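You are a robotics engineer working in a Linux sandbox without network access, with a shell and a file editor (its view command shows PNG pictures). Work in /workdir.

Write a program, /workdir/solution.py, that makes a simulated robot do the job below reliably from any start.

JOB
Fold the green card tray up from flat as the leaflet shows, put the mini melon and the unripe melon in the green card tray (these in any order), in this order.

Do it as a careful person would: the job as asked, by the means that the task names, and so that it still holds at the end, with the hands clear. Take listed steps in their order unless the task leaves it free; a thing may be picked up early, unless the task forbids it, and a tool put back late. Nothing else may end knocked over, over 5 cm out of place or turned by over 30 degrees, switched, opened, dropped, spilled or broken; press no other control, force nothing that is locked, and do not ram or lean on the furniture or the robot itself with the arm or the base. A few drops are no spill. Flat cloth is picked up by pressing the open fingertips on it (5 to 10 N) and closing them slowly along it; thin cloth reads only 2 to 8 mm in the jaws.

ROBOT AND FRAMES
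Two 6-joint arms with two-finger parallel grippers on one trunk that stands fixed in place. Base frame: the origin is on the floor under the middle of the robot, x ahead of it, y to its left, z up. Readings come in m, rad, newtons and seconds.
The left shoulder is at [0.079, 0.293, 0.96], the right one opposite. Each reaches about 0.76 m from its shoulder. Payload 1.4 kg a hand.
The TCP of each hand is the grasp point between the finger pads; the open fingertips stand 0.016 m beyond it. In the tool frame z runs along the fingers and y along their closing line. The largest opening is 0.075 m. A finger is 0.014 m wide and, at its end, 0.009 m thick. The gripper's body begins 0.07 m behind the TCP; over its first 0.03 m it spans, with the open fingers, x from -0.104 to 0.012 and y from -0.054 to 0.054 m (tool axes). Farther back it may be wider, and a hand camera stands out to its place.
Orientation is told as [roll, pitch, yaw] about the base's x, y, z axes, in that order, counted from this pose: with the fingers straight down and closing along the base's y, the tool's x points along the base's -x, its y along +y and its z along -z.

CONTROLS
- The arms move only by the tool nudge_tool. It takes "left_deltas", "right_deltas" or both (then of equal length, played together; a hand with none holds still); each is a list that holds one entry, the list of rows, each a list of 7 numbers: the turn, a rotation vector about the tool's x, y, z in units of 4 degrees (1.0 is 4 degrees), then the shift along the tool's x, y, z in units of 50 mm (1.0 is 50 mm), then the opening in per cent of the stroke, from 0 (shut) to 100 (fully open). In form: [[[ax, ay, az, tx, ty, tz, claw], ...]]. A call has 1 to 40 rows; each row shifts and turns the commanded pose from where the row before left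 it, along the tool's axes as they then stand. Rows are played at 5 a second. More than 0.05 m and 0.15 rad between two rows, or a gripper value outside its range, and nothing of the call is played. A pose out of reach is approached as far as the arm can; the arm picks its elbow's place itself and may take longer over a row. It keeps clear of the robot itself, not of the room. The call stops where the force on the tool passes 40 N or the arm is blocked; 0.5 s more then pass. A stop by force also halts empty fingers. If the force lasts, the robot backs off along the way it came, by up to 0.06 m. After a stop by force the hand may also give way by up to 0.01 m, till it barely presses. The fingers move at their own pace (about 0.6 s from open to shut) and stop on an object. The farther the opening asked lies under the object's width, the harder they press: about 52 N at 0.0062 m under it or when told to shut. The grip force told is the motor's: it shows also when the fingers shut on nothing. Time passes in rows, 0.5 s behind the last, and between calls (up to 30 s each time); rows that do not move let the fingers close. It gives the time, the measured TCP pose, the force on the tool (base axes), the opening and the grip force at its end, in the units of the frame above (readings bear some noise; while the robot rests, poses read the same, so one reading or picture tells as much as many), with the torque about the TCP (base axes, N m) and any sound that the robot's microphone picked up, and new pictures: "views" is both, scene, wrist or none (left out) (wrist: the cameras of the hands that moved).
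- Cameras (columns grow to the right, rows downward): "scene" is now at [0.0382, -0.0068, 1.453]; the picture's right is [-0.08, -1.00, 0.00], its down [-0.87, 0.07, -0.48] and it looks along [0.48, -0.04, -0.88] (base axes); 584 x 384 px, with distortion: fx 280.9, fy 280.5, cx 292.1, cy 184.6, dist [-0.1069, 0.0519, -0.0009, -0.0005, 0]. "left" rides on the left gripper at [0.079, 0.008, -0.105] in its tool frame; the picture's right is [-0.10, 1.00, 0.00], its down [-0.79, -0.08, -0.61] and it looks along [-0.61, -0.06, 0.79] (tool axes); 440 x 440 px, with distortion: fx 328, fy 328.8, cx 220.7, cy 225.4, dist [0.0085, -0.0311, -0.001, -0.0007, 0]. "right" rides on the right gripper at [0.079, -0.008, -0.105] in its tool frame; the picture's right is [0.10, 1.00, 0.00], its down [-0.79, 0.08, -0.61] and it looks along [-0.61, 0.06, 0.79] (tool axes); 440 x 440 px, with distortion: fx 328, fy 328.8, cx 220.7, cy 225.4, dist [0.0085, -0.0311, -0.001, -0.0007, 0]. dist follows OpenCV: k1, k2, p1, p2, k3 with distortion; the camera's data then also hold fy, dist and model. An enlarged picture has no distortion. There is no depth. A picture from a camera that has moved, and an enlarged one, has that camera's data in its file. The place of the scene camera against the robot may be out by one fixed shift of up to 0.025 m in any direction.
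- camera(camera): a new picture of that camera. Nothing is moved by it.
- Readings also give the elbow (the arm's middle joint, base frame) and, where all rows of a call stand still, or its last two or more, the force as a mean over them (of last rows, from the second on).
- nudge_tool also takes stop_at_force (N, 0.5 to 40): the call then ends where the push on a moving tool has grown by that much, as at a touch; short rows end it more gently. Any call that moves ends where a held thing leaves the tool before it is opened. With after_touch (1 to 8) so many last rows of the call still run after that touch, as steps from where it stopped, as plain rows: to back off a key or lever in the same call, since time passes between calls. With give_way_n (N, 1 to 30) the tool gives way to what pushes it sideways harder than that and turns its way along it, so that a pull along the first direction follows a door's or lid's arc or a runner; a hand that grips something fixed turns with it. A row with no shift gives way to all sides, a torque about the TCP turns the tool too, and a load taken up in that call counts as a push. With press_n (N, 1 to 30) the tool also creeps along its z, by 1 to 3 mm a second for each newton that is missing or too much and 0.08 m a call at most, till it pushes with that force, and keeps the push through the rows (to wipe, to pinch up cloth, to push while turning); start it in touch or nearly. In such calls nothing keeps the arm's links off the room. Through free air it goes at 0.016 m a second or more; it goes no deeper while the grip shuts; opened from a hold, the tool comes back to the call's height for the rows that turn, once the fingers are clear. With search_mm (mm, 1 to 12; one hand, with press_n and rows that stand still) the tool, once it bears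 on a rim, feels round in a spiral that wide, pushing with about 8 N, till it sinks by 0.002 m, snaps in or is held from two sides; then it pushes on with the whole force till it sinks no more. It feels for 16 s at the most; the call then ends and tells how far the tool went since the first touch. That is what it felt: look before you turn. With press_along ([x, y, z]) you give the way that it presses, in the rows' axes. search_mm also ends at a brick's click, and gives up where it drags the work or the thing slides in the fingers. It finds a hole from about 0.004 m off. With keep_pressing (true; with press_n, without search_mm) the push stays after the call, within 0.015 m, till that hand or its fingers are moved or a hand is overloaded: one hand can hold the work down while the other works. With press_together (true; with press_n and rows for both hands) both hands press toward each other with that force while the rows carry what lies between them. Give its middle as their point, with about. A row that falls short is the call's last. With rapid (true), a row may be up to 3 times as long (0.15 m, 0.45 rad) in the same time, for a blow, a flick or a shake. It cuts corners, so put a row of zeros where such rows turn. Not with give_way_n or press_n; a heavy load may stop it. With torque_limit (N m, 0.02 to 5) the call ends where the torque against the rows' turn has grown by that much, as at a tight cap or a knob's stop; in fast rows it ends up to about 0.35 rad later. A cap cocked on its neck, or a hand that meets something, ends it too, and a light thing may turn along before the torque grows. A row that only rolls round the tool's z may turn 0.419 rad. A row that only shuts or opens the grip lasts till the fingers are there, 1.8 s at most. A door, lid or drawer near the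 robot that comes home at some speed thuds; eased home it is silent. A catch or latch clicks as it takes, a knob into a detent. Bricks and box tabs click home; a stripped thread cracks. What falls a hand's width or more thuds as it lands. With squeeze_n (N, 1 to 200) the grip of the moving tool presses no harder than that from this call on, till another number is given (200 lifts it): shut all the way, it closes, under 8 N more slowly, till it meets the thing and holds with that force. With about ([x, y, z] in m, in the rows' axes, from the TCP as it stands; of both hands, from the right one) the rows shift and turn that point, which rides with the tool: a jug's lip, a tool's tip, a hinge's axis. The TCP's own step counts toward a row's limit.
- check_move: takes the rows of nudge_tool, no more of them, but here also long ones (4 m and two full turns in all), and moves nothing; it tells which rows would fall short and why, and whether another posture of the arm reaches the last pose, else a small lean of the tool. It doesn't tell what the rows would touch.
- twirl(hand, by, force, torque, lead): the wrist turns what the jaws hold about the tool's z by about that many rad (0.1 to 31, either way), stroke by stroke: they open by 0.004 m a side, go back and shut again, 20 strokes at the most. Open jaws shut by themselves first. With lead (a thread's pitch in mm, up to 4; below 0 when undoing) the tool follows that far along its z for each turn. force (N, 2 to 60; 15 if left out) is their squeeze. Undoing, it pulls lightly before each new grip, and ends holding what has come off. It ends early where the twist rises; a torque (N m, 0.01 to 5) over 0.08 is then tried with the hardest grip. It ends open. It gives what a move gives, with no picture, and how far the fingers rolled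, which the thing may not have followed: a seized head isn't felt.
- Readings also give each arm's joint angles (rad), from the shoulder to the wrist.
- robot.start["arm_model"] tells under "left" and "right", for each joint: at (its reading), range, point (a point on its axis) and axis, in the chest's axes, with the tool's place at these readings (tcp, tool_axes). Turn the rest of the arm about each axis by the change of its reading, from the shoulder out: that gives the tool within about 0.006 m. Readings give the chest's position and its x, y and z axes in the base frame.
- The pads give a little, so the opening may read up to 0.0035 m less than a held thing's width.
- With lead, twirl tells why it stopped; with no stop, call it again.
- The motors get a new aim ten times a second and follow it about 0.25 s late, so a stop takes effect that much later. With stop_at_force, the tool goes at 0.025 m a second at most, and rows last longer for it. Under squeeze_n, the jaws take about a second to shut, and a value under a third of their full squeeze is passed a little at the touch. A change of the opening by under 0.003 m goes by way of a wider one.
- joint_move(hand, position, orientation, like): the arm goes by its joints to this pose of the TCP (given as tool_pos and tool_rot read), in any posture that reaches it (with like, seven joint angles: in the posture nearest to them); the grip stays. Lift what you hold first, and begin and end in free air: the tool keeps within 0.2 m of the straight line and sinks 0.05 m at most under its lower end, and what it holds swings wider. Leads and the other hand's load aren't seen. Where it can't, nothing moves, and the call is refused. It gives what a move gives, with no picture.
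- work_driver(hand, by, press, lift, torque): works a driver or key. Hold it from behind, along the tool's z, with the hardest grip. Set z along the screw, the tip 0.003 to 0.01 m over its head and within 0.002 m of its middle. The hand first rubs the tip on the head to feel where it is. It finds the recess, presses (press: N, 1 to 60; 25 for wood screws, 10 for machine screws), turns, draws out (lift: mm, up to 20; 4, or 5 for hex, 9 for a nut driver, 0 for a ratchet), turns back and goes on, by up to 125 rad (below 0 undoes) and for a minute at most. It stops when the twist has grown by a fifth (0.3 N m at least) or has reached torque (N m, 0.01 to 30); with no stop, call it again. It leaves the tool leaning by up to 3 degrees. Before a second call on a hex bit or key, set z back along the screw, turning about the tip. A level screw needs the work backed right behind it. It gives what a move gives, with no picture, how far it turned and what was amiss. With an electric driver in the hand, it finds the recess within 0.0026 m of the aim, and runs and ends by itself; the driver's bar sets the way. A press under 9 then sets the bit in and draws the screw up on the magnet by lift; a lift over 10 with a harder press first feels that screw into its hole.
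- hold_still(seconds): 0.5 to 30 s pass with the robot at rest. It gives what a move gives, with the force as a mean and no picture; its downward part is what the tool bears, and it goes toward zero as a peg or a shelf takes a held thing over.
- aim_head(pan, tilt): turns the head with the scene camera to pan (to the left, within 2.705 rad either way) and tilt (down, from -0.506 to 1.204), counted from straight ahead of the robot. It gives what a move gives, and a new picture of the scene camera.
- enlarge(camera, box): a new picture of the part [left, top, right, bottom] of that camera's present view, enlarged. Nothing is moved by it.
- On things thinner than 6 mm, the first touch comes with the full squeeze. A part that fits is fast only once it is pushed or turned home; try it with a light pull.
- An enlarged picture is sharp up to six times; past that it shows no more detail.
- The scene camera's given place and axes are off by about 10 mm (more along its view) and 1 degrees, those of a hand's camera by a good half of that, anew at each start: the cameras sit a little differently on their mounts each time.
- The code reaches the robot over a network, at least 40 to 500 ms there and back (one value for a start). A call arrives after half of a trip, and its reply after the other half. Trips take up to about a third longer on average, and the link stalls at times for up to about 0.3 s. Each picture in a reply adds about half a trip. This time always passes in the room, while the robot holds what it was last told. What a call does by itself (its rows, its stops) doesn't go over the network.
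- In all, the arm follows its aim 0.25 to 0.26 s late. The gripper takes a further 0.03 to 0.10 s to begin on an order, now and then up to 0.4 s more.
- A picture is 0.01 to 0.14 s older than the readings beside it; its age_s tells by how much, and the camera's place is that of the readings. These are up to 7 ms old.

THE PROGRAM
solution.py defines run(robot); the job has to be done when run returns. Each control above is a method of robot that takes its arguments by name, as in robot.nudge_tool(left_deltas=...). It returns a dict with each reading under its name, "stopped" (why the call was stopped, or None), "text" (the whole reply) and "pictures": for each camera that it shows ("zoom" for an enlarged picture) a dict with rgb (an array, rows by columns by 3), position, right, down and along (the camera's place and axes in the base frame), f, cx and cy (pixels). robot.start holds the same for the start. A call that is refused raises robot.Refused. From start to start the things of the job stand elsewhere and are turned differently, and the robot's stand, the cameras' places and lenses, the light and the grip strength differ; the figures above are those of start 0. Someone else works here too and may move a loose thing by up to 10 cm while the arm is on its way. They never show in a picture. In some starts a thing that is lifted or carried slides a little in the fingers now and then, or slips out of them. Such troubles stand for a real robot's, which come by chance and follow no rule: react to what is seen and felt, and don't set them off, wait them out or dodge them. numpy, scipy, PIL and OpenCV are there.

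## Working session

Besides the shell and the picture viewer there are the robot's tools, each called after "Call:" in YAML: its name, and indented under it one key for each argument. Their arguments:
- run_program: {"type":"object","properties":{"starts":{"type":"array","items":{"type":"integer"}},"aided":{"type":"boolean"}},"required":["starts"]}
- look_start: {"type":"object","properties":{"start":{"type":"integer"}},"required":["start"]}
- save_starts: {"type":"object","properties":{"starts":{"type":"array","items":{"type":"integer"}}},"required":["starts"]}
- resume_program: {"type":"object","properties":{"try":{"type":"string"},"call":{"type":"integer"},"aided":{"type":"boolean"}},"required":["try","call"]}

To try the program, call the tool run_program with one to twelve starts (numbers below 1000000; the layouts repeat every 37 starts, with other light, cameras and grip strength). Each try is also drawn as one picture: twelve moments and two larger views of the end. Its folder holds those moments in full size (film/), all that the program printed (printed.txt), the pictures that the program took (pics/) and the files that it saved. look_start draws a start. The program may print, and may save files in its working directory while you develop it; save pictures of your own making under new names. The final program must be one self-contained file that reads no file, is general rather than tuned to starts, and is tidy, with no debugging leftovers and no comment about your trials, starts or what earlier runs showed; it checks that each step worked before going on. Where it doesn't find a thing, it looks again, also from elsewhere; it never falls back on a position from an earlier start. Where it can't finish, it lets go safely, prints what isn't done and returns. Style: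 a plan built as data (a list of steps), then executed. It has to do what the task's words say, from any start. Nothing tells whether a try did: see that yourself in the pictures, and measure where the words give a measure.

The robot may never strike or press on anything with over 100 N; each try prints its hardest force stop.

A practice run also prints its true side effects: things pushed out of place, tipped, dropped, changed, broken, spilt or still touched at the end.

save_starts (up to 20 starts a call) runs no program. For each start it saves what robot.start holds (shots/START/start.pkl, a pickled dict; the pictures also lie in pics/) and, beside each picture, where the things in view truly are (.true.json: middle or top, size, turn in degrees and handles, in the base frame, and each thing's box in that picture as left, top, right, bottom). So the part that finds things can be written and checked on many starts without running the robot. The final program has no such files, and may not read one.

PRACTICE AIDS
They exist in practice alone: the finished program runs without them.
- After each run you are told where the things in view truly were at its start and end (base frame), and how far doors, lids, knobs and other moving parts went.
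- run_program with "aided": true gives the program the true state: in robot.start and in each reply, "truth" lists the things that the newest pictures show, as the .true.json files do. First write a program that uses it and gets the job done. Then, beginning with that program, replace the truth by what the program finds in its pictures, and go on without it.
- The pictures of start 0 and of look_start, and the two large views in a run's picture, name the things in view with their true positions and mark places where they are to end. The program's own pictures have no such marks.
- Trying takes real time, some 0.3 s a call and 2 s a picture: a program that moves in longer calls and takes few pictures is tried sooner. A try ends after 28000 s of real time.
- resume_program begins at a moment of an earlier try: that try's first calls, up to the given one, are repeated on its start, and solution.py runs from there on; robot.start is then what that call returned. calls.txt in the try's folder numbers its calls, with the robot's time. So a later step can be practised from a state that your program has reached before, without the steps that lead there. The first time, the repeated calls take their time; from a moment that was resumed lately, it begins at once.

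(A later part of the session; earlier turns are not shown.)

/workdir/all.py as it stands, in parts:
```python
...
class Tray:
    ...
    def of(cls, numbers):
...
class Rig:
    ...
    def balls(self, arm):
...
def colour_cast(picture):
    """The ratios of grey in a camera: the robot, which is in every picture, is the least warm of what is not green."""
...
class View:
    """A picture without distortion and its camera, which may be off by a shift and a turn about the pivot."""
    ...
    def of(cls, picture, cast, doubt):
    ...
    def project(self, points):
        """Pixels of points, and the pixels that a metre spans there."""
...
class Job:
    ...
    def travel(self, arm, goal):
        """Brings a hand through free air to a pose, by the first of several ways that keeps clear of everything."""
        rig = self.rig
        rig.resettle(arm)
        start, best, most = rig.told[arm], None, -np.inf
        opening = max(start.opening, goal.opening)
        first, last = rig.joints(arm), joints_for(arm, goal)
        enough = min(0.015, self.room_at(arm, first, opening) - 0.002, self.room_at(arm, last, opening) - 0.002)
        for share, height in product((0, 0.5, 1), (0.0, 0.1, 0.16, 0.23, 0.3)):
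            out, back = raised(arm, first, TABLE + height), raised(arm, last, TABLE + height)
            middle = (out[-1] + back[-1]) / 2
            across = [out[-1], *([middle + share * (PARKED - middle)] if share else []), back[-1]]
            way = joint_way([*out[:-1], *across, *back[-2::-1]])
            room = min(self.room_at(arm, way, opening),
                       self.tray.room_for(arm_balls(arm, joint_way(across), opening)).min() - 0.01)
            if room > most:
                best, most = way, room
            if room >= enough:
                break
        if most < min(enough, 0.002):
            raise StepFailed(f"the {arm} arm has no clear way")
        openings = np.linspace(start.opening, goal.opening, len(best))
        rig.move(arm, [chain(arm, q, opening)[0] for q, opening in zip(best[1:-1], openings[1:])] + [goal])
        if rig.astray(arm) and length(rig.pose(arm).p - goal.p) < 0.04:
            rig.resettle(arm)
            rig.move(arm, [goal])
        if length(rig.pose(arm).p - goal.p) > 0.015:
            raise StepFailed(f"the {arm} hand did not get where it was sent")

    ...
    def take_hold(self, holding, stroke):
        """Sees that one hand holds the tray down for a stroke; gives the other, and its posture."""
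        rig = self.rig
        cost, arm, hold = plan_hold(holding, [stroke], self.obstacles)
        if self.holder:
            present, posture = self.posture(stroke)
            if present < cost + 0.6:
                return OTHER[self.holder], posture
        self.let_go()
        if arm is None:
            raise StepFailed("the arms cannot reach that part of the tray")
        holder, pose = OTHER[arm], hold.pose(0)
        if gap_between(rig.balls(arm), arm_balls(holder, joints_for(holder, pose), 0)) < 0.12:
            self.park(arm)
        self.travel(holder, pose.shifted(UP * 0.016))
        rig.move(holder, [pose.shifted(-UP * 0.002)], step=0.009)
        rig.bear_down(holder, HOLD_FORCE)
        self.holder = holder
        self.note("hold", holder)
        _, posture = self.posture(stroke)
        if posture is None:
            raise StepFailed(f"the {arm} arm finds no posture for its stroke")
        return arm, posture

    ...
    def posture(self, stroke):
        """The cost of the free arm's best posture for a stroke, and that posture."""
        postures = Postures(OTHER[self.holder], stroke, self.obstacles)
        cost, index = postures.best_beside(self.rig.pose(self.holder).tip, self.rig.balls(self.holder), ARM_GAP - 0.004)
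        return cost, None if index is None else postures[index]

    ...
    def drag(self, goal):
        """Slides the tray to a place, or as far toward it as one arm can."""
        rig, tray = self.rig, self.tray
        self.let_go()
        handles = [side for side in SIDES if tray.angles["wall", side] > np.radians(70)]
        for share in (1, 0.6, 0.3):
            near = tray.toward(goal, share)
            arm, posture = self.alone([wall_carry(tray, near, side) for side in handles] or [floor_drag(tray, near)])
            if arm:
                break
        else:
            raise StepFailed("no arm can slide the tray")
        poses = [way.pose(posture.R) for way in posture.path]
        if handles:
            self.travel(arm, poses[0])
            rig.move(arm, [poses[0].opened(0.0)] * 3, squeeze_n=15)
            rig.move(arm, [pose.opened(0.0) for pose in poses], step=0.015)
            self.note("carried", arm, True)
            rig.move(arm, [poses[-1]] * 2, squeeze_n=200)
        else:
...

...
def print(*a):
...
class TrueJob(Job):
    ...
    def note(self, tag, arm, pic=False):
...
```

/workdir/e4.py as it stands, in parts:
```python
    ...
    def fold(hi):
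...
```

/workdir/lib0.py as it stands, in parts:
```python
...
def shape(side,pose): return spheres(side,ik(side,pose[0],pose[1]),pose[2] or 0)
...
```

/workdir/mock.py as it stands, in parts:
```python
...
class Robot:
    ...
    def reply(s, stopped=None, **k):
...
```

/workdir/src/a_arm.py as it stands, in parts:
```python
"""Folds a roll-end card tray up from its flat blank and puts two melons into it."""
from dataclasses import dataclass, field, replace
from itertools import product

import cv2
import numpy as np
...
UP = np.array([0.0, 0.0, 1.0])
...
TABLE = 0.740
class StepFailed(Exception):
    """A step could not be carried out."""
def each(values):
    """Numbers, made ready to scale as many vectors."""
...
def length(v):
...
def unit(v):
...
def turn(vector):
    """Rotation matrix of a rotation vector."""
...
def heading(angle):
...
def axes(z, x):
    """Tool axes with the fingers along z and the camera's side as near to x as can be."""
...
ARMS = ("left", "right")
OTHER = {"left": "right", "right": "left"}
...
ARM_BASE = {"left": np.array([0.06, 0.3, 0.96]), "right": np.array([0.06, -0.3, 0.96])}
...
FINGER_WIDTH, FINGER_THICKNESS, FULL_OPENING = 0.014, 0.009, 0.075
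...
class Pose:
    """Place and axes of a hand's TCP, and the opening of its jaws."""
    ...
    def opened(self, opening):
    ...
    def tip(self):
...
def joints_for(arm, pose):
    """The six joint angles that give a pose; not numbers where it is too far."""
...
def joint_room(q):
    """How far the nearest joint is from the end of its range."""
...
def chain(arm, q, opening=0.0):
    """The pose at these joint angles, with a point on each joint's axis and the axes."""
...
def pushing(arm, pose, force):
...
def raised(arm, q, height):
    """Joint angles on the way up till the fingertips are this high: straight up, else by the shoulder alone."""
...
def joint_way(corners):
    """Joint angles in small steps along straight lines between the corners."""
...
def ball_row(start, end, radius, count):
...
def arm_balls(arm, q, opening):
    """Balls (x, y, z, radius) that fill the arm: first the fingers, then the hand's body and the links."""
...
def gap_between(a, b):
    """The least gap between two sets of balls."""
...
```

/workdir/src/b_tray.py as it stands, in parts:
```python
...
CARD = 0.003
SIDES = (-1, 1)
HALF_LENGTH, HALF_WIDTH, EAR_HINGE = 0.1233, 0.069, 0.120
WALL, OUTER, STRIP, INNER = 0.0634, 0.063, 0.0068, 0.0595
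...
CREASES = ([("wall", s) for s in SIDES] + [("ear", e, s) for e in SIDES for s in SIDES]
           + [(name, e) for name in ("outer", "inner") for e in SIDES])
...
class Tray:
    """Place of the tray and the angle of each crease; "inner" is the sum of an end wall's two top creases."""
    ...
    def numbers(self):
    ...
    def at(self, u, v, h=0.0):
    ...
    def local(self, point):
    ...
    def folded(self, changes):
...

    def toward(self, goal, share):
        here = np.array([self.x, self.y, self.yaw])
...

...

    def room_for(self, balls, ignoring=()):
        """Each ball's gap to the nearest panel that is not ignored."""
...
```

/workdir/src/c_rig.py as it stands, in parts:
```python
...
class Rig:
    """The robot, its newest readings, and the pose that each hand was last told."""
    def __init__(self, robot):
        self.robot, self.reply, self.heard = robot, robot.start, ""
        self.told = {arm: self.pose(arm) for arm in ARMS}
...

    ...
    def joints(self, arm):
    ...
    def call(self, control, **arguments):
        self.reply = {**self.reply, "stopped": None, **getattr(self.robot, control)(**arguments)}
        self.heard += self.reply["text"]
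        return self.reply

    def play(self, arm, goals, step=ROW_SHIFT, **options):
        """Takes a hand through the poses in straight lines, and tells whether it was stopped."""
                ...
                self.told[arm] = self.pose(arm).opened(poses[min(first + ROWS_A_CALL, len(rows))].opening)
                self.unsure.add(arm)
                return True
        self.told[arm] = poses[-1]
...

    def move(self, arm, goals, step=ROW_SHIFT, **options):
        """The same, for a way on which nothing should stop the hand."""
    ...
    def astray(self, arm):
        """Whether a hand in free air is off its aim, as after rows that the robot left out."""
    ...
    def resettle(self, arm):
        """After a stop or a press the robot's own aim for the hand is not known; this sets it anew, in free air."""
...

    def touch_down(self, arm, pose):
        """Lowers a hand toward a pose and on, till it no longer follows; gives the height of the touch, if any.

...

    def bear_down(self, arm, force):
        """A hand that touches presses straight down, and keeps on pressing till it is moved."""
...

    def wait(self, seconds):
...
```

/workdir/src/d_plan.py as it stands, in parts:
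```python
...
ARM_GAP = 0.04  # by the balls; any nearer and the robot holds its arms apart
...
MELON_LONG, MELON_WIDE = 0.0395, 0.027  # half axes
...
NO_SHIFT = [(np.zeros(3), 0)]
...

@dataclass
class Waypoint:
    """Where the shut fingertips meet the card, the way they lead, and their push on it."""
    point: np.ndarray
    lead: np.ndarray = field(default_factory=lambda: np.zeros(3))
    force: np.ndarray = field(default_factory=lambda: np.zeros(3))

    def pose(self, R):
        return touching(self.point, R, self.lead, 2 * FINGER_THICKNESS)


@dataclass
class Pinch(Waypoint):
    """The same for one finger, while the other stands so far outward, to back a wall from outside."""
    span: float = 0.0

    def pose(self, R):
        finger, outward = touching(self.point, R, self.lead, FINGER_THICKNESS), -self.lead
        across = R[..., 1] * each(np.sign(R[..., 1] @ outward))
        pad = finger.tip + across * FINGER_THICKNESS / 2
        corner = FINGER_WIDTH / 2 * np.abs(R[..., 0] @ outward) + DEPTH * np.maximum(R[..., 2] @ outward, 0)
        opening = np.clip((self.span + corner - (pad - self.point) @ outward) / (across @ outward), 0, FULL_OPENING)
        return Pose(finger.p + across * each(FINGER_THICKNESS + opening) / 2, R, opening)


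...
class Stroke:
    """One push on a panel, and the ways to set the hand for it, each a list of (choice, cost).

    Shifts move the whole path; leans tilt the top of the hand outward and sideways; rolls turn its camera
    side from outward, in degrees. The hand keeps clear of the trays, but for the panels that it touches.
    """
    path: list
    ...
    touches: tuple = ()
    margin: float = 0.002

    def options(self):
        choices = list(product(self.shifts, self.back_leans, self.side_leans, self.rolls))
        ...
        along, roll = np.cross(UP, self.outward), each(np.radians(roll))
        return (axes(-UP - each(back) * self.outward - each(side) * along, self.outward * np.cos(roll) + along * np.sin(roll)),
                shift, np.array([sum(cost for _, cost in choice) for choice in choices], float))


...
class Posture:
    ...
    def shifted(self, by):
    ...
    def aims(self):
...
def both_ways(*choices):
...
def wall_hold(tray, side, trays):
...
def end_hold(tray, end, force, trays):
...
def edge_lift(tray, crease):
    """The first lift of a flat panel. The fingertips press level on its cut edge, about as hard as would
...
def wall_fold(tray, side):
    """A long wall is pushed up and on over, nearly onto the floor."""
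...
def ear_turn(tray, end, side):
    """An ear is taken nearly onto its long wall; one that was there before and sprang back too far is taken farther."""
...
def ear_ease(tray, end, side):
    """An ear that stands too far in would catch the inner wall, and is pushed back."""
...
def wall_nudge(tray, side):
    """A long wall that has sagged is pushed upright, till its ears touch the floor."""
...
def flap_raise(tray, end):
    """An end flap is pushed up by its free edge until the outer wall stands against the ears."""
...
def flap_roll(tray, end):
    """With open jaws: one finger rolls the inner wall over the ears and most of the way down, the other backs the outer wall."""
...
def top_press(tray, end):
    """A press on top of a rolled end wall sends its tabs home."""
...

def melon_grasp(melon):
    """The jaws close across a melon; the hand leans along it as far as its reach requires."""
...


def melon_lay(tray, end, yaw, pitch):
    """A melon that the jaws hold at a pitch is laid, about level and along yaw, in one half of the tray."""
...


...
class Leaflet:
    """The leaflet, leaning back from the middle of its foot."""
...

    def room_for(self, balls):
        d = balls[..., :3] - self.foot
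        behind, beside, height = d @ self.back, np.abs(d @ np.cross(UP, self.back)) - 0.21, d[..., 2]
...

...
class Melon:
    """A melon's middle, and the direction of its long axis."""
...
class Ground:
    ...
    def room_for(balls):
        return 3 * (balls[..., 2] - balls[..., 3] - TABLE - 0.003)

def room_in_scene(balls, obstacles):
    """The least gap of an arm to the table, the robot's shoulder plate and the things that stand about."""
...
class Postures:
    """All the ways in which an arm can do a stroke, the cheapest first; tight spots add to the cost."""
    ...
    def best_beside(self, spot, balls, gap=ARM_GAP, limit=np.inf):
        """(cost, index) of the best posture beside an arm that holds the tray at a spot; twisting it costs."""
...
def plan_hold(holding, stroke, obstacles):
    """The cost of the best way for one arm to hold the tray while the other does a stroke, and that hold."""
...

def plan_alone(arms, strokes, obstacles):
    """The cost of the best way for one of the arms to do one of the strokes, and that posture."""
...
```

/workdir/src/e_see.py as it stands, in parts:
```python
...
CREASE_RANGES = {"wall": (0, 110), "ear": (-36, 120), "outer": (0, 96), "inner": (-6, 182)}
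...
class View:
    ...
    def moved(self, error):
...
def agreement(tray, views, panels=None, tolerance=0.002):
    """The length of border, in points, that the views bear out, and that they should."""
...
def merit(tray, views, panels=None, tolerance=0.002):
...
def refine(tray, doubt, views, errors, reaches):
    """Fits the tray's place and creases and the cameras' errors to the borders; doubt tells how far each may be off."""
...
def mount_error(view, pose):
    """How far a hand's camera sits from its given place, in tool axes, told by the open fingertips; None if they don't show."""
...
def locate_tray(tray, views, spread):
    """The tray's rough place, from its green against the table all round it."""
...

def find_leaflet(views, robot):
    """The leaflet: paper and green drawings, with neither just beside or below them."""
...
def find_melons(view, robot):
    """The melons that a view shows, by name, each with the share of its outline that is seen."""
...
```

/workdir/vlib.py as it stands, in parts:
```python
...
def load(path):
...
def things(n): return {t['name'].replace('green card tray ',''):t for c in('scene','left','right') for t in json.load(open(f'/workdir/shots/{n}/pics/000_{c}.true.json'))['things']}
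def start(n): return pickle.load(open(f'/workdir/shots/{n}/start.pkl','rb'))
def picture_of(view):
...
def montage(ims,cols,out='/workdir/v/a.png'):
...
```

View /workdir/v/a.png

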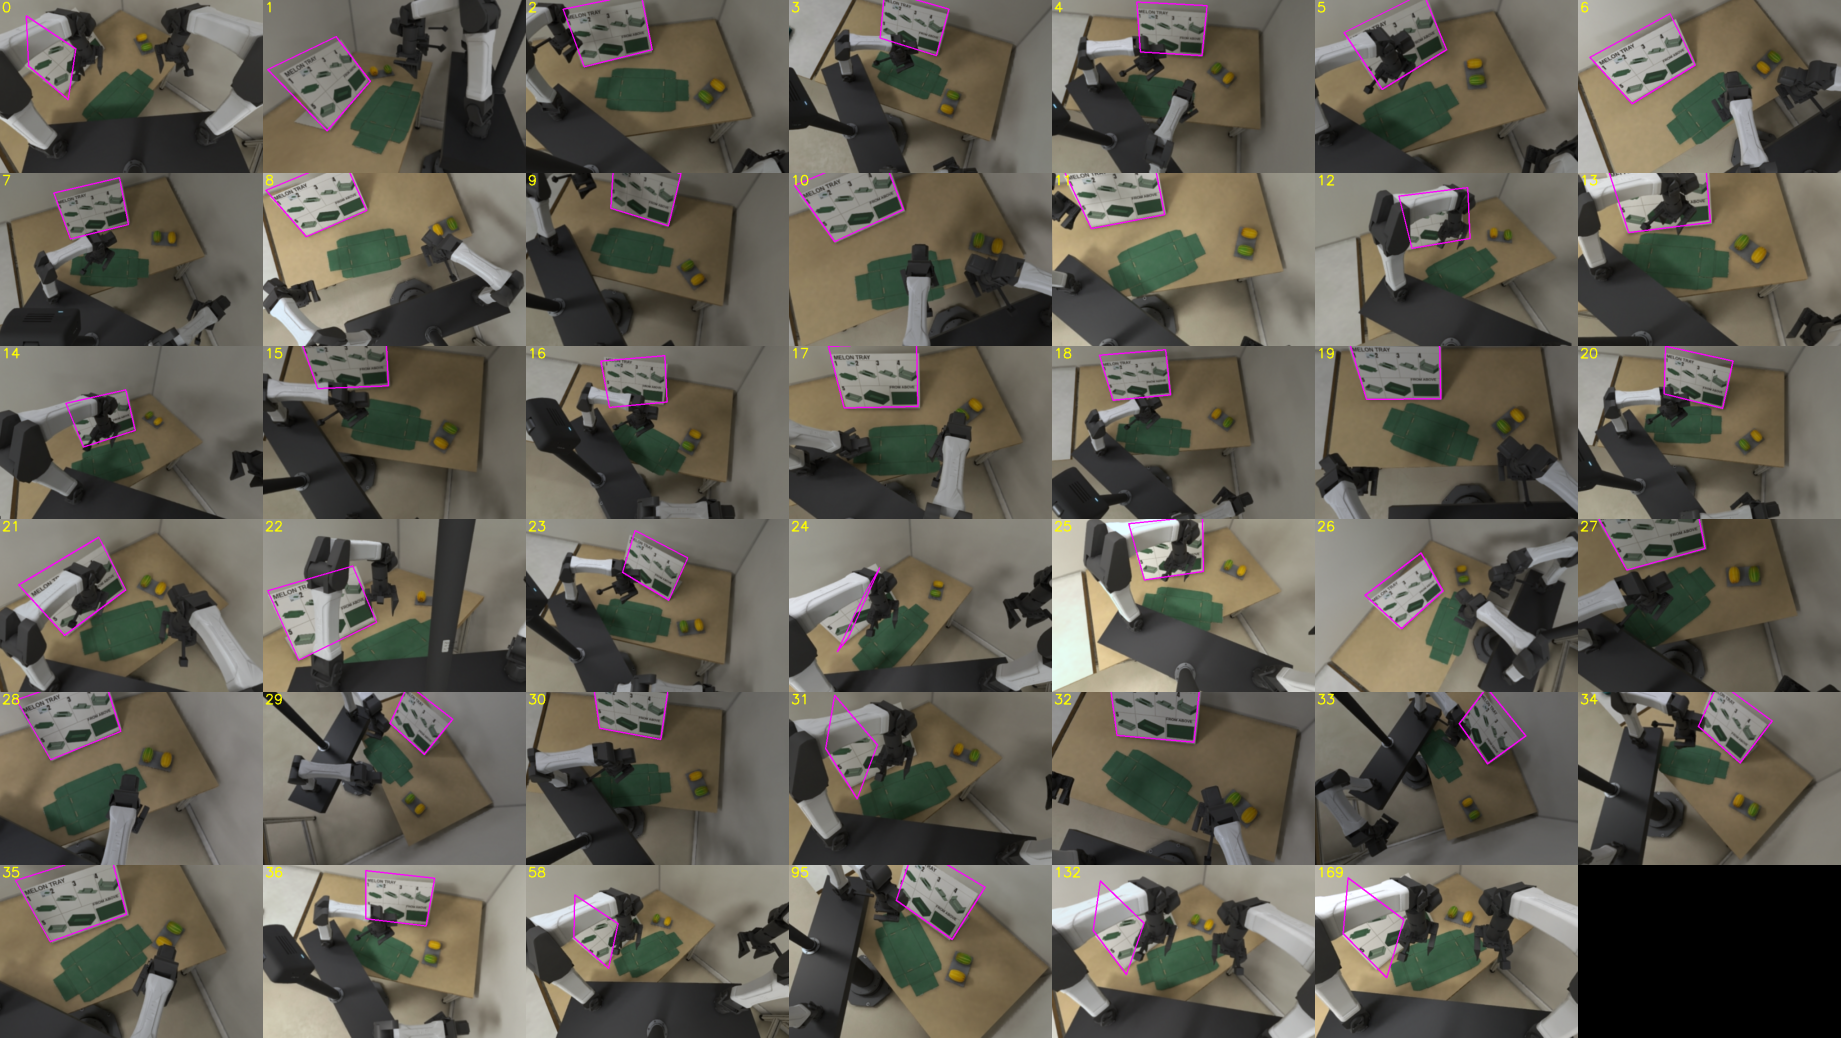

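```bash
cd /workdir; rm v/a.png; python3 - <<'E'
from vlib import *
ims=[]
for n in range(37):
    T=things(n); best=None
    for c in ('right','left','scene'):
        for t in json.load(open(f'shots/{n}/pics/000_{c}.true.json'))['things']:
            if t['name']=='melon rest':
                b=[v for k,v in t.items() if 'box' in k][0]; a=(b[2]-b[0])*(b[3]-b[1])
                if best is None or a>best[0]: best=a,c,b
    if not best: continue
    a,c,b=best; im=start(n)['pictures'][c]['rgb'][...,::-1]; cx,cy=int(b[0]+b[2])//2,int(b[1]+b[3])//2; r=int(max(b[2]-b[0],b[3]-b[1])*.65)
    im=np.pad(im,((200,200),(200,200),(0,0)))[cy+200-r:cy+200+r,cx+200-r:cx+200+r]; ims.append((a,cv2.resize(im,(250,250),interpolation=cv2.INTER_CUBIC))); last=T
montage([i for a,i in sorted(ims,key=lambda x:-x[0])[:8]],4); print(last['melon rest'],last['mini melon'])
E
ls v/a.png
```

```text
Traceback (most recent call last):
  File "<stdin>", line 8, in <module>
IndexError: list index out of range
ls: cannot access 'v/a.png': No such file or directory
```

```bash
cd /workdir; python3 - <<'E'
from vlib import *
ims=[]
for n in range(37):
    T=things(n)
    if 'mini melon' not in T: continue
    m=(np.array(T['mini melon']['centre'])+T['unripe melon']['centre'])/2
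    for c,p in start(n)['pictures'].items():
        v=View.of(p,colour_cast(p),(0,0)); px,sc=v.project(m); h,w=p['rgb'].shape[:2]
        if 30<px[0]<w-30 and 30<px[1]<h-30:
            im=picture_of(v); cx,cy=px.astype(int); r=int(sc*.12)
            ims.append((sc,cv2.resize(np.pad(im,((200,200),(200,200),(0,0)))[cy+200-r:cy+200+r,cx+200-r:cx+200+r],(250,250),interpolation=cv2.INTER_CUBIC)))
    if 'melon rest' in T: last=T
montage([i for a,i in sorted(ims,key=lambda x:-x[0])[:8]],4); print(last['melon rest'],last['mini melon'])
E
ls v/a.png
```

```text
{'name': 'melon rest', 'centre': [0.696, -0.248, 0.744], 'size': [0.1, 0.172, 0.009], 'yaw': -100.0, 'tilt': 0, 'foot_top_z': [0.74, 0.749], 'box': [187, 291, 272, 370]} {'name': 'mini melon', 'centre': [0.647, -0.239, 0.772], 'size': [0.079, 0.054, 0.054], 'yaw': -100.0, 'tilt': 1, 'foot_top_z': [0.744, 0.799], 'box': [206, 309, 263, 350]}
v/a.png
```

View /workdir/v/a.png

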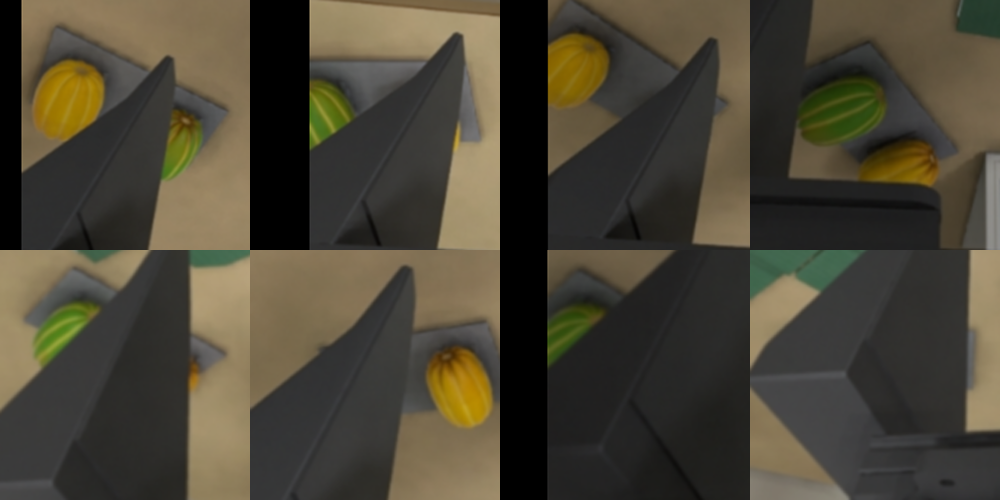

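```bash
cd /workdir
python3 - <<'E'
s=open('src/d_plan.py').read()
def swap(old,new):
    global s
    assert s.count(old)==1,(s.count(old),old)
    s=s.replace(old,new)
def between(a,b,new):
    global s
    i=s.index(a); j=s.index(b,i) if b else len(s)
    s=s[:i]+new+s[j:]
between('@dataclass\nclass Grip','@dataclass\nclass Stroke','''@dataclass
class Grip(Waypoint):
    """The jaws round a point, or so far short of it; what they hold has turned by spin since the stroke began."""
    opening: float = 0.0
    short: float = 0.0
    spin: float = 0.0

    def pose(self, R):
        R = turn(UP * self.spin) @ R
        return Pose(self.point - R[..., 2] * self.short, R, np.full(R.shape[:-2], self.opening))


@dataclass
class Grasp(Grip):
    """The same round a melon with this long axis. A lower finger passes close by it, to keep off the ground."""
    axis: np.ndarray = None

    def pose(self, R):
        width = 2 * np.sqrt(MELON_WIDE ** 2 + (MELON_LONG ** 2 - MELON_WIDE ** 2) * (R[..., 1] @ self.axis) ** 2)
        bias = np.maximum((self.opening - width) / 2 - 0.003, 0) * np.clip(R[..., 2, 1] / 0.6, -1, 1)
        return Pose(super().pose(R).p + R[..., 1] * each(bias), R, np.maximum(self.opening, width))


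''')
swap("    margin: float = 0.002\n","    margin: float = 0.002\n    toll: Callable = lambda R: 0\n")
between("        return (axes(-UP - each(back)","@dataclass\nclass Posture:",'''        R = axes(-UP - each(back) * self.outward - each(side) * along, self.outward * np.cos(roll) + along * np.sin(roll))
        return R, shift, np.array([sum(cost for _, cost in choice) for choice in choices], float) + self.toll(R)


''')
swap("The hand keeps clear of the trays, but for the panels that it touches.","The hand keeps clear of the trays, but for the panels that it touches.\n    The toll is a further cost, of the tool's axes.")
between('def melon_grasp','def melon_lay','''def melon_grasp(melon, arm, short):
    """The jaws close across a melon. The hand leans, and stops short of its middle, as far as the reach requires."""
    axis, outward = heading(melon.yaw), unit((melon.centre - ARM_BASE[arm]) * [1, 1, 0])
    path = [Grasp(melon.centre + UP * 0.002, opening=opening, short=short + more, axis=axis)
            for more, opening in ((0.1, FULL_OPENING), (0.045, FULL_OPENING), (0, FULL_OPENING), (0, 0))]
    return Stroke(path, outward, NO_SHIFT, [(-np.tan(tilt), tilt ** 2) for tilt in np.radians([0, 12, 22, 30, 36, 41, 45, 48, 51, 54, 57, 60])],
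                  both_ways((0, 0), (0.25, 0.1), (0.5, 0.4)), [(roll, 0) for roll in range(0, 360, 12)], [],
                  toll=lambda R: (R[..., 1] @ axis / 0.4) ** 2 + (short / 0.012) ** 2)


''')
swap("        return 3 * (balls[..., 2] - balls[..., 3] - TABLE - 0.003)","        return 2 * (balls[..., 2] - balls[..., 3] - TABLE)")
between('def plan_alone',None,'''def plan_alone(choices, obstacles):
    """The cost of the best of some (arm, stroke) choices, for an arm that works alone, and its posture."""
    options = [postures for arm, stroke in choices if (postures := Postures(arm, stroke, obstacles))]
    return min(((postures.cost[0], postures[0]) for postures in options), key=lambda option: option[0], default=(np.inf, None))

''')
open('src/d_plan.py','w').write(s)
s=open('src/a_arm.py').read()
swap("from itertools import product\n","from itertools import product\nfrom typing import Callable\n")
open('src/a_arm.py','w').write(s)
E
cat > t5.py <<'E'
from vlib import *
L=pickle.load(open('leaf.pkl','rb'))
for n in range(37):
    T=things(n); ms={k:Melon(np.array(T[k]['centre']),np.radians(T[k]['yaw'])) for k in('mini melon','unripe melon') if k in T}
    out=''; t0=time.time()
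    for k,m in ms.items():
        obs=[Leaflet(*L[n]),Ground]+[o for j,o in ms.items() if j!=k]
        ch=[(a,melon_grasp(m,a,s)) for a in ARMS for s in (0,.008,.014,.02,.025)]
        c,p=plan_alone(ch,obs); c2,p2=plan_alone(ch,obs[:2]); tag=''
        if c2<c-1: c,p,tag=c2,p2,'*'
        if c<2: continue
        if p: out+=f" | {k[0]}{tag} {c:.1f} {p.arm[0]} short {p.path[-1].short*1e3:.0f} tilt {np.degrees(np.arccos(-p.R[2,2])):.0f} slope {np.degrees(np.arcsin(abs(p.R[2,1]))):.0f} skew {np.degrees(np.arcsin(abs(p.R[:,1]@heading(m.yaw)))):.0f}"
        else: out+=f' | NONE r={length((m.centre-ARM_BASE["right"])[:2]):.2f}'
    if out: print(n,out,f'{time.time()-t0:.1f}s')
E
python3 t5.py
```

```text
0  | m* 4.4 r short 14 tilt 48 slope 44 skew 20 2.3s
4  | u 2.6 r short 8 tilt 57 slope 22 skew 9 2.0s
5  | m* 3.1 r short 14 tilt 48 slope 47 skew 3 2.7s
7  | m 2.3 r short 8 tilt 57 slope 18 skew 1 2.1s
11  | m* 5.3 r short 20 tilt 57 slope 53 skew 9 2.0s
14  | m 2.9 r short 8 tilt 58 slope 39 skew 4 | u 7.0 l short 20 tilt 60 slope 39 skew 35 1.6s
15  | u* 2.3 r short 8 tilt 42 slope 37 skew 2 3.1s
17  | m* 3.2 r short 8 tilt 56 slope 35 skew 11 2.3s
18  | m 3.4 r short 8 tilt 60 slope 25 skew 9 | u 2.3 r short 8 tilt 57 slope 18 skew 5 1.5s
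20  | m 2.4 r short 8 tilt 38 slope 37 skew 14 3.0s
21  | u 2.3 l short 8 tilt 57 slope 29 skew 6 2.5s
24  | m 2.9 r short 8 tilt 42 slope 37 skew 6 3.1s
29  | m 3.7 r short 14 tilt 48 slope 47 skew 11 2.4s
33  | u* 2.4 r short 8 tilt 54 slope 31 skew 9 2.3s
34  | u* 3.2 r short 8 tilt 60 slope 39 skew 5 2.5s
35  | u* 2.5 r short 8 tilt 46 slope 37 skew 13 2.6s
```

```bash
cd /workdir; python3 - <<'E'
s=open('src/d_plan.py').read()
def swap(old,new):
    global s
    assert s.count(old)==1,(s.count(old),old)
    s=s.replace(old,new)
def between(a,b,new):
    global s
    i=s.index(a); j=s.index(b,i) if b else len(s)
    s=s[:i]+new+s[j:]
between('def melon_grasp','@dataclass\nclass Leaflet','''def melon_grasp(melon, arm, short, like=None):
    """The jaws close across a melon. The hand leans, and stops short of its middle, as far as the reach requires."""
    axis, outward = heading(melon.yaw), unit((melon.centre - ARM_BASE[arm]) * [1, 1, 0])
    path = [Grasp(melon.centre + UP * 0.002, opening=opening, short=short + more, axis=axis)
            for more, opening in ((0.1, FULL_OPENING), (0.045, FULL_OPENING), (0, FULL_OPENING), (0, 0))]

    def toll(R):
        return (R[..., 1] @ axis / 0.4) ** 2 + (short / 0.012) ** 2 + (0 if like is None else 5 * (3 - (R * like).sum((1, 2))))

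    return Stroke(path, outward, NO_SHIFT, [(-np.tan(tilt), tilt ** 2) for tilt in np.radians([0, 12, 22, 30, 36, 41, 45, 48, 51, 54, 57, 60])],
                  both_ways((0, 0), (0.25, 0.1), (0.5, 0.4)), [(roll, 0) for roll in range(0, 360, 12)], [], toll=toll)


def melon_lay(tray, melon, held, cost):
    """A held melon is laid about level, where and as it is to lie."""
    path = [Grip(melon.centre, opening=held.width + 0.014, short=held.short + more) for more in (0.05, 0)]
    leans = [(-np.tan(held.pitch + tilt), toll) for tilt, toll in both_ways((0, 0), (0.2, 0.2), (0.4, 0.7), (0.6, 1.5)) if abs(held.pitch + tilt) < 1.2]
    return Stroke(path, heading(melon.yaw), [(np.zeros(3), cost)], leans, both_ways((0, 0), (0.2, 0.3)), [(0, 0)], [tray], margin=0.008)


@dataclass
class Held:
    """A melon in the jaws: how far beyond the TCP it is, and the pitch of its long axis from the tool's x toward z."""
    name: str
    arm: str
    width: float
    short: float
    pitch: float


''')
swap('''    def room_for(self, balls):
        d, axis = balls''','''    def balls(self):
        reach = heading(self.yaw) * (MELON_LONG - MELON_WIDE)
        return ball_row(self.centre - reach, self.centre + reach, MELON_WIDE, 3)

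    def room_for(self, balls):
        d, axis = balls''')
open('src/d_plan.py','w').write(s)

s=open('src/b_tray.py').read()
swap('''    def room_for(self, balls, ignoring=()):''','''    def corners(self):
        return np.vstack([hinge + outline @ [rising, along] for hinge, rising, along, outline in self.panels().values()])

    def room_for(self, balls, ignoring=()):''')
swap('''    def toward(self, goal, share):''','''    def degrees(self, *crease):
        return np.degrees(self.angles[crease])

    def distance_to(self, other):
        """About how far the corners of the floor lie from the other's."""
        return np.hypot(self.x - other.x, self.y - other.y) + 0.12 * abs(self.yaw - other.yaw)

    def toward(self, goal, share):''')
open('src/b_tray.py','w').write(s)

s=open('src/c_rig.py').read()
swap('''robot, robot.start, ""''','''robot, robot.start, 0''')
swap("self.reply, self.heard =","self.reply, self.clicks =")
swap('''        self.reply = {**self.reply, "stopped": None, **getattr(self.robot, control)(**arguments)}
        self.heard += self.reply["text"]
''','''        try:
            self.reply = {**self.reply, "stopped": None, "heard": "", **getattr(self.robot, control)(**arguments)}
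        except self.robot.Refused as refusal:
            raise StepFailed(f"{control} was refused: {refusal}") from None
        self.clicks += str(self.reply["heard"]).count("click")
''')
swap("                self.unsure.add(arm)\n                return True","                self.unsure.update(ARMS)\n                return True")
between("    def touch_down","    def bear_down",'''    def touch_down(self, arm, pose, above=0.004):
        """Lowers a hand toward a pose and on, till it no longer follows; gives the height of the touch, if any.

        The force reading is too rough for a light touch, the position reading is not.
        """
        self.move(arm, [pose.shifted(UP * above)], step=0.01)
        for depth in np.arange(0.008 - above, 0.016, 0.005):
            told, height = self.told[arm].p[2], self.pose(arm).p[2]
            self.move(arm, [pose.shifted(-UP * depth)], step=0.005)
            if height - self.pose(arm).p[2] < 0.6 * (told - self.told[arm].p[2]):
                return self.pose(arm).p[2] + 0.25 * (self.pose(arm).p[2] - self.told[arm].p[2] - 0.0015)
        return None

''')
open('src/c_rig.py','w').write(s)

s=open('src/e_see.py').read()
swap('''def find_leaflet(views, robot):''','''def first_errors(tray, views, spread):
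    """For each view, the level shift and turn of its camera that bring the tray roughly to where the picture shows it."""
    errors = []
    for view in views:
        shown = locate_tray(tray, [view], spread)
        spin = UP * (tray.yaw - shown.yaw)
        errors.append([*tray.at(0, 0) + turn(spin) @ (view.pivot - shown.at(0, 0)) - view.pivot, *spin])
    return np.array(errors)


def scan_crease(tray, crease, views):
    """The angle of a crease that the views bear out best; where they tell nothing, it stays."""
    kind, end = crease[:2]
    panels = {"wall": [crease, ("ear", -1, end), ("ear", 1, end)], "ear": [crease]}.get(kind, [("outer", end), ("strip", end), ("inner", end)])
    angles = np.append(np.radians(np.arange(*CREASE_RANGES[kind], 4)), tray.angles[crease])
    merits = [merit(tray.folded({crease: angle}), views, panels, 0.003) - 3 * abs(angle - angles[-1]) for angle in angles]
    return tray.folded({crease: angles[np.argmax(merits)]})


@dataclass
class Sighting:
    """The tray, the errors of the views that it was fitted to, and the share of its borders that they bear out."""
    tray: Tray
    errors: np.ndarray
    share: float


def fit_tray(tray, creases, views, errors):
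    """Fits the tray to the views; the creases named may be anywhere in their range."""
    doubt = np.array([0.015, 0.015, 0.08] + [0.2 if crease in creases else 0.03 for crease in CREASES])
    tray, errors, _ = refine(tray, doubt, views, errors, (0.016, 0.011, 0.007, 0.005))
    for crease in creases:
        tray = scan_crease(tray, crease, [view.moved(error) for view, error in zip(views, errors)])
    tray, errors, _ = refine(tray, doubt, views, errors, (0.006, 0.004, 0.003))
    borne, due = agreement(tray, [view.moved(error) for view, error in zip(views, errors)])
    return Sighting(tray, errors, borne / max(due, 40))


def find_leaflet(views, robot):''')
s+='''

class Eyes:
    """The cameras, and what has been learnt of their errors."""

    def __init__(self, rig):
        self.rig, pictures = rig, rig.robot.start["pictures"]
        self.casts = {camera: colour_cast(picture) for camera, picture in pictures.items()}
        self.mounts = {arm: [] for arm in ARMS}
        self.whole_scene = View.of(pictures["scene"], self.casts["scene"], (0.02, 0.02))
        self.scene_error, self.scene_doubt = np.zeros(6), (0.02, 0.02)

    def scene(self, around=None):
        """The scene camera's view, enlarged round some points if they are given."""
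        if around is None:
            picture = self.rig.call("camera", camera="scene")["pictures"]["scene"]
        else:
            pixels, scale = self.whole_scene.moved(self.scene_error).project(around)
            margin, size = 0.04 * scale.max(), np.array(self.whole_scene.ratios.shape[1::-1])
            box = [*np.clip(pixels.min(0) - margin, 0, size - 60), *np.clip(pixels.max(0) + margin, 60, size)]
            picture = self.rig.call("enlarge", camera="scene", box=[int(side) for side in box])["pictures"]["zoom"]
        return View.of(picture, self.casts["scene"], self.scene_doubt).moved(self.scene_error)

    def hand(self, arm):
        """A hand's view, whose errors count about the TCP."""
        view = View.of(self.rig.call("camera", camera=arm)["pictures"][arm], self.casts[arm], (0.007, 0.06))
        pose, mounts = self.rig.pose(arm), self.mounts[arm]
        if pose.opening > 0.072 and (mount := mount_error(view, pose)) is not None:
            mounts.append(mount)
        return replace(view, position=view.position + pose.R @ np.median([np.zeros(3), *mounts], 0), pivot=pose.p)

    def calibrate(self, hands):
        """Finds the flat tray, and learns from the hands' views of it how far the scene camera is off."""
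        whole = self.scene()
        tray = locate_tray(Tray(0.4, 0.1, -np.pi / 2), [whole, *hands], (0.3, 0.4, np.pi / 2))
        views = [self.scene(tray.corners()), *hands]
        seen = fit_tray(tray, (), views, first_errors(tray, views, (0.06, 0.06, 0.12)))
        self.scene_error, self.scene_doubt = self.scene_error + seen.errors[0], (0.001, 0.002)
        return seen

    def sight(self, tray, arms, creases, search):
        """Looks at the tray with the scene camera and these hands; if it isn't there, or if told so, all round that place."""
        hands, sightings = [self.hand(arm) for arm in arms], []
        for wide in (True,) if search else (False, True):
            guess = locate_tray(tray, [self.scene(), *hands], (0.14, 0.14, 0.7)) if wide else tray
            errors = np.vstack([np.zeros(6), *first_errors(guess, hands, (0.04, 0.04, 0.12))])
            sightings.append(fit_tray(guess, creases, [self.scene(guess.corners()), *hands], errors))
            if sightings[-1].share > 0.6:
                break
        return max(sightings, key=lambda seen: seen.share)
'''
open('src/e_see.py','w').write(s)
E
cat > src/f_steps.py <<'E'
# ------------------------------------------------------------------ doing the steps

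MELONS = ("mini melon", "unripe melon")
DRAG_FORCE, MELON_SQUEEZE, CREASE_SECONDS, LOOKOUT = 6, 16, 8, 0.15
PARKED = np.array([-0.45, -0.05, 1.45, 1.4, np.pi / 2, 0.0])
HANDY_PLACE = Tray(0.42, 0.0, np.radians(-68))  # where both arms reach all round the tray


class Moved(StepFailed):
    """A thing is no longer where the stroke was planned for."""


def parked(arm, swing=PARKED[0]):
    return chain(arm, np.array([swing, *PARKED[1:]]), FULL_OPENING)[0]


class Job:
    """What is known of the table, and the actions of which the steps are made."""

    def __init__(self, robot):
        self.rig = Rig(robot)
        self.eyes = Eyes(self.rig)
        self.tray, self.leaflet, self.melons, self.support = None, None, {}, None
        self.holder, self.hold_force, self.held = None, 0, None
        self.clicks = dict.fromkeys(SIDES, 0)

    def obstacles(self, but=None):
        return [self.leaflet, *(melon for name, melon in self.melons.items() if name != but)]

    # ---- looking

    def look_round(self):
        """Views of the table from both hands, high above it."""
        views = []
        for arm in ARMS:
            self.travel(arm, parked(arm))
        for arm in ARMS:
            for swing in (0.05, 0.4, 0.75):
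                self.travel(arm, parked(arm, swing))
                views.append(self.eyes.hand(arm))
            self.travel(arm, parked(arm))
        return views

    def survey(self):
        """Finds the tray, the leaflet and the melons."""
        for arm in ARMS:
            self.rise(arm, 0.12)
        hands = self.look_round()
        seen = self.eyes.calibrate(hands)
        self.tray = seen.tray
        views = [self.eyes.scene(), *(view.moved(error) for view, error in zip(hands, seen.errors[1:]))]
        self.leaflet, _ = find_leaflet(views, self.robot_balls())
        self.note_melons(views)
        foot = [self.leaflet.foot + np.cross(UP, self.leaflet.back) * 0.2 * side for side in SIDES]
        rests = [melon.centre + heading(angle) * 0.04 for melon in self.melons.values() for angle in np.arange(8) * np.pi / 4]
        self.support = cv2.convexHull(np.float32([*self.tray.corners(), *foot, *rests])[:, :2].copy())

    def robot_balls(self):
        return np.vstack([self.rig.balls(arm) for arm in ARMS])

    def note_melons(self, views):
        """Keeps the best sight of each melon in these views, and tells which were seen."""
        found = [find_melons(view, self.robot_balls()) for view in views]
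        sights = {name: max((each_view[name] for each_view in found if name in each_view), key=lambda sight: sight[1], default=None)
                  for name in MELONS}
        seen = {name: sight[0] for name, sight in sights.items() if sight}
        self.melons.update(seen)
        return set(seen)

    def look(self, arms, creases=(), search=False):
        """Brings the tray up to date; gives how far the first of these hands truly is from where it reads."""
        seen = self.eyes.sight(self.tray, arms, creases, search)
        if seen.share < 0.4:
            raise StepFailed("the tray is not seen clearly")
        self.tray = seen.tray
        return seen.errors[1, :3]

    def lookout(self, arm, pose):
        """The pose above this one from which the hand's camera sees the most, as far as the other arm leaves room."""
        way = raised(arm, joints_for(arm, pose), TABLE + LOOKOUT)
        while len(way) > 2 and self.room_at(arm, way[-1], FULL_OPENING) < 0.012:
            way.pop()
        return chain(arm, way[-1], FULL_OPENING)[0]

    def line_up(self, posture, stroke_of):
        """Looks at the tray from above a stroke, and fits the posture to where the hand sees it."""
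        arm, planned = posture.arm, self.tray
        lookout = self.lookout(arm, posture.pose(0))
        if self.held:
            self.travel(arm, lookout.opened(0.0), 0.13)
        else:
            self.travel(arm, lookout)
        error = self.look([arm])
        if self.tray.distance_to(planned) > 0.02:
            raise Moved("the tray has moved")
        if not self.held:
            self.rig.move(arm, [lookout.opened(float(posture.pose(0).opening))] * 2)
        return replace(posture, shift=posture.shift - error, path=stroke_of(self.tray).path)

    def look_back(self, arm, creases=(), search=False):
        """Looks at the tray from above the place where a hand has just worked."""
        self.travel(arm, self.lookout(arm, self.rig.told[arm]).opened(self.rig.told[arm].opening))
        self.look([arm], creases, search)

    # ---- getting about

    def room_at(self, arm, q, opening):
        balls = arm_balls(arm, q, opening)
        room = gap_between(balls, self.rig.balls(OTHER[arm])) - 0.022
        return min(room, room_in_scene(balls, self.obstacles() if self.leaflet else []).min())

    def travel(self, arm, goal, least_height=0.0):
        """Brings a hand through free air to a pose, by the first of several ways that keeps clear of everything."""
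        rig = self.rig
        rig.resettle(arm)
        start, best, most = rig.told[arm], None, -np.inf
        opening = max(rig.pose(arm).opening, goal.opening)
        first, last = rig.joints(arm), joints_for(arm, goal)
        if joint_room(last) < -0.02:
            raise StepFailed(f"a pose is out of the {arm} arm's reach")
        enough = min(0.015, self.room_at(arm, first, opening) - 0.002, self.room_at(arm, last, opening) - 0.002)
        for share, height in product((0, 0.5, 1), (least_height, 0.16, 0.23, 0.3)):
            out, back = raised(arm, first, TABLE + height), raised(arm, last, TABLE + height)
            middle = (out[-1] + back[-1]) / 2
            across = [out[-1], *([middle + share * (PARKED - middle)] if share else []), back[-1]]
            way = joint_way([*out[:-1], *across, *back[-2::-1]])
            room = self.room_at(arm, way, opening)
            if self.tray:
                room = min(room, self.tray.room_for(arm_balls(arm, joint_way(across), opening)).min() - 0.01)
            if room > most:
                best, most = way, room
            if room >= enough:
                break
        if most < min(enough, 0.002):
            raise StepFailed(f"the {arm} arm has no clear way")
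        openings = np.linspace(start.opening, goal.opening, len(best))
        rig.move(arm, [chain(arm, q, opening)[0] for q, opening in zip(best[1:-1], openings[1:])] + [goal])
        if rig.astray(arm) and length(rig.pose(arm).p - goal.p) < 0.04:
            rig.resettle(arm)
            rig.move(arm, [goal])
        if length(rig.pose(arm).p - goal.p) > 0.015:
            raise StepFailed(f"the {arm} hand did not get where it was sent")

    def descend(self, arm, goal):
        """From a lookout, straight down to a pose."""
        way = raised(arm, joints_for(arm, goal), self.rig.told[arm].tip[2] - 0.03)
        if joint_room(way[0]) < -0.02:
            raise StepFailed(f"a pose is out of the {arm} arm's reach")
        self.rig.move(arm, [chain(arm, q, goal.opening)[0] for q in way[::-1]])
        if length(self.rig.pose(arm).p - goal.p) > 0.012:
            raise StepFailed(f"the {arm} hand did not get down to its place")

    def rise(self, arm, by):
        pose, opening = self.rig.pose(arm), self.rig.told[arm].opening
        way = raised(arm, self.rig.joints(arm), pose.tip[2] + by)
        self.rig.move(arm, [chain(arm, q, opening)[0] for q in way[1:]], step=0.02)

    def make_way(self, posture):
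        """Takes the other arm off if it is near a stroke."""
        arm, other = posture.arm, OTHER[posture.arm]
        poses = [posture.pose(0), posture.pose(-1)]
        way = np.array([q for pose in poses for q in raised(arm, joints_for(arm, pose), TABLE + LOOKOUT)])
        if gap_between(self.rig.balls(other), arm_balls(arm, way, FULL_OPENING)) < 0.1:
            self.travel(other, parked(other))

    def let_go(self):
        if self.holder:
            if gap_between(*map(self.rig.balls, ARMS)) < 0.07:
                self.travel(OTHER[self.holder], parked(OTHER[self.holder]))
            arm, self.holder = self.holder, None
            self.rise(arm, 0.09)

    def back_off(self):
        """After trouble: frees both hands, the upper one first, and takes them out of the way, but for one with a melon."""
        rig, self.holder = self.rig, None
        arms = sorted(ARMS, key=lambda arm: -rig.pose(arm).tip[2])
        for arm in arms:
            pose = rig.pose(arm)
            rig.told[arm] = pose.opened(0.0 if self.holds(arm) else min(pose.opening + 0.015 * (pose.opening > 0.001), FULL_OPENING))
            rig.unsure.add(arm)
            with suppress(StepFailed):
                rig.move(arm, [rig.told[arm]] * 2)
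                self.rise(arm, TABLE + 0.12 - pose.tip[2])
        for arm in arms * 2:
            with suppress(StepFailed):
                if not self.holds(arm) and length(rig.pose(arm).p - parked(arm).p) > 0.02:
                    self.travel(arm, parked(arm))

    # ---- a place at which the arms can work

    def effort(self, steps, tray, limit=np.inf):
        """The summed cost of doing the steps in turn, beginning with this tray; it gives up above the limit."""
        total = 0.0
        for step in steps:
            stroke = step.stroke(tray)
            total += min(plan_hold(step.hold(tray, stroke.trays), stroke, self.obstacles())[0], 12) ** 2 / len(steps)
            if total > limit:
                break
            tray = tray.folded({crease: np.radians(angle) for crease, angle in step.result.items()})
        return total

    def may_stand(self, tray):
        """Whether the tray's floor lies where there is surely table, and the card keeps clear of the other things."""
        floor = [tray.at(e * (HALF_LENGTH - 0.015), s * (HALF_WIDTH - 0.015))[:2] for e in SIDES for s in SIDES]
        if any(cv2.pointPolygonTest(self.support, numbers(corner), False) < 0 for corner in floor):
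            return False
        rooms = []
        for share in (0, 0.5, 1):
            corners = np.pad(self.tray.toward(tray, share).corners(), ((0, 0), (0, 1)))
            rooms.append(min(thing.room_for(corners).min() - 0.025 * (thing is not self.leaflet) for thing in self.obstacles()))
        return min(rooms) >= min(rooms[0], 0.03) - 0.002

    def handles(self):
        return [side for side in SIDES if self.tray.degrees("wall", side) > 70]

    def make_room(self, steps):
        """Slides the tray to a better place if the arms cannot do these steps well where it is."""
        for _ in range(3):
            tray, goal = self.tray, None
            least = self.effort(steps, tray) - 2.5
            if least < 1.5:
                return
            grid = np.arange(-0.18, 0.19, 0.03)
            spins = np.radians(np.arange(-60, 61, 10)) if self.handles() else [0]
            places = [Tray(tray.x + x, tray.y + y, tray.yaw + spin, tray.angles) for x, y, spin in product(grid, grid, spins)]
            places.sort(key=lambda place: place.distance_to(HANDY_PLACE) + 0.3 * place.distance_to(tray))
            for place in islice(filter(self.may_stand, places), 24):
                toll = 8 * place.distance_to(tray)
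                if (effort := self.effort(steps, place, least - toll) + toll) < least:
                    least, goal = effort, place
            if goal is None:
                return
            self.drag(goal)

    def drag(self, goal):
        """Slides the tray to a place, or as far toward it as one arm can."""
        rig, handles = self.rig, self.handles()
        self.let_go()
        for share in (1, 0.6, 0.3):
            near = self.tray.toward(goal, share)
            makers = [partial(wall_carry, goal=near, side=side) for side in handles] or [partial(floor_drag, goal=near)]
            (_, posture), maker = min(((plan_alone([(arm, maker(self.tray)) for arm in ARMS], self.obstacles()), maker) for maker in makers),
                                      key=lambda option: option[0][0])
            if posture:
                break
        else:
            raise StepFailed("no arm can slide the tray")
        self.make_way(posture)
        arm, posture = posture.arm, self.line_up(posture, maker)
        poses = [posture.pose(index) for index in range(len(posture.path))]
        if handles:
            self.descend(arm, poses[0])
            rig.move(arm, [poses[0].opened(0.0)] * 3, squeeze_n=15)
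            rig.move(arm, [pose.opened(0.0) for pose in poses], step=0.015)
            rig.move(arm, [poses[-1]] * 2, squeeze_n=200)
        else:
            self.descend(arm, poses[0].shifted(UP * 0.016))
            rig.move(arm, [poses[0].shifted(-UP * 0.002)], step=0.009)
            rig.play(arm, [pose.shifted(-UP * 0.002) for pose in [poses[0]] * 4 + poses], step=0.012,
                     press_n=DRAG_FORCE, press_along=numbers(-posture.R[2]))
            rig.unsure.add(arm)
        self.tray = near
        self.rise(arm, 0.04)
        self.look_back(arm, search=True)

    # ---- folding

    def beside_holder(self, stroke):
        """The cost of the free arm's best posture for a stroke, and that posture."""
        postures = Postures(OTHER[self.holder], stroke, self.obstacles())
        cost, index = postures.best_beside(self.rig.pose(self.holder).tip, self.rig.balls(self.holder), ARM_GAP - 0.004)
        return cost, None if index is None else postures[index]

    def get_set(self, step):
        """Sees that one hand holds the tray down for a step, and lines the other up above its stroke."""
        rig, stroke = self.rig, step.stroke(self.tray)
        holding = step.hold(self.tray, stroke.trays)
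        cost, hold = plan_hold(holding, stroke, self.obstacles())
        if not self.holder or not self.beside_holder(stroke)[0] < cost + 0.6:
            self.let_go()
            if hold is None:
                raise StepFailed("the arms cannot reach that part of the tray")
            self.make_way(hold)
            pose = self.line_up(hold, lambda tray: step.hold(tray, [])).pose(0)
            self.descend(hold.arm, pose.shifted(UP * 0.016))
            rig.move(hold.arm, [pose.shifted(-UP * 0.002)], step=0.009)
            self.holder, self.hold_force = hold.arm, 0
        if (force := -holding.path[0].force[2]) != self.hold_force:
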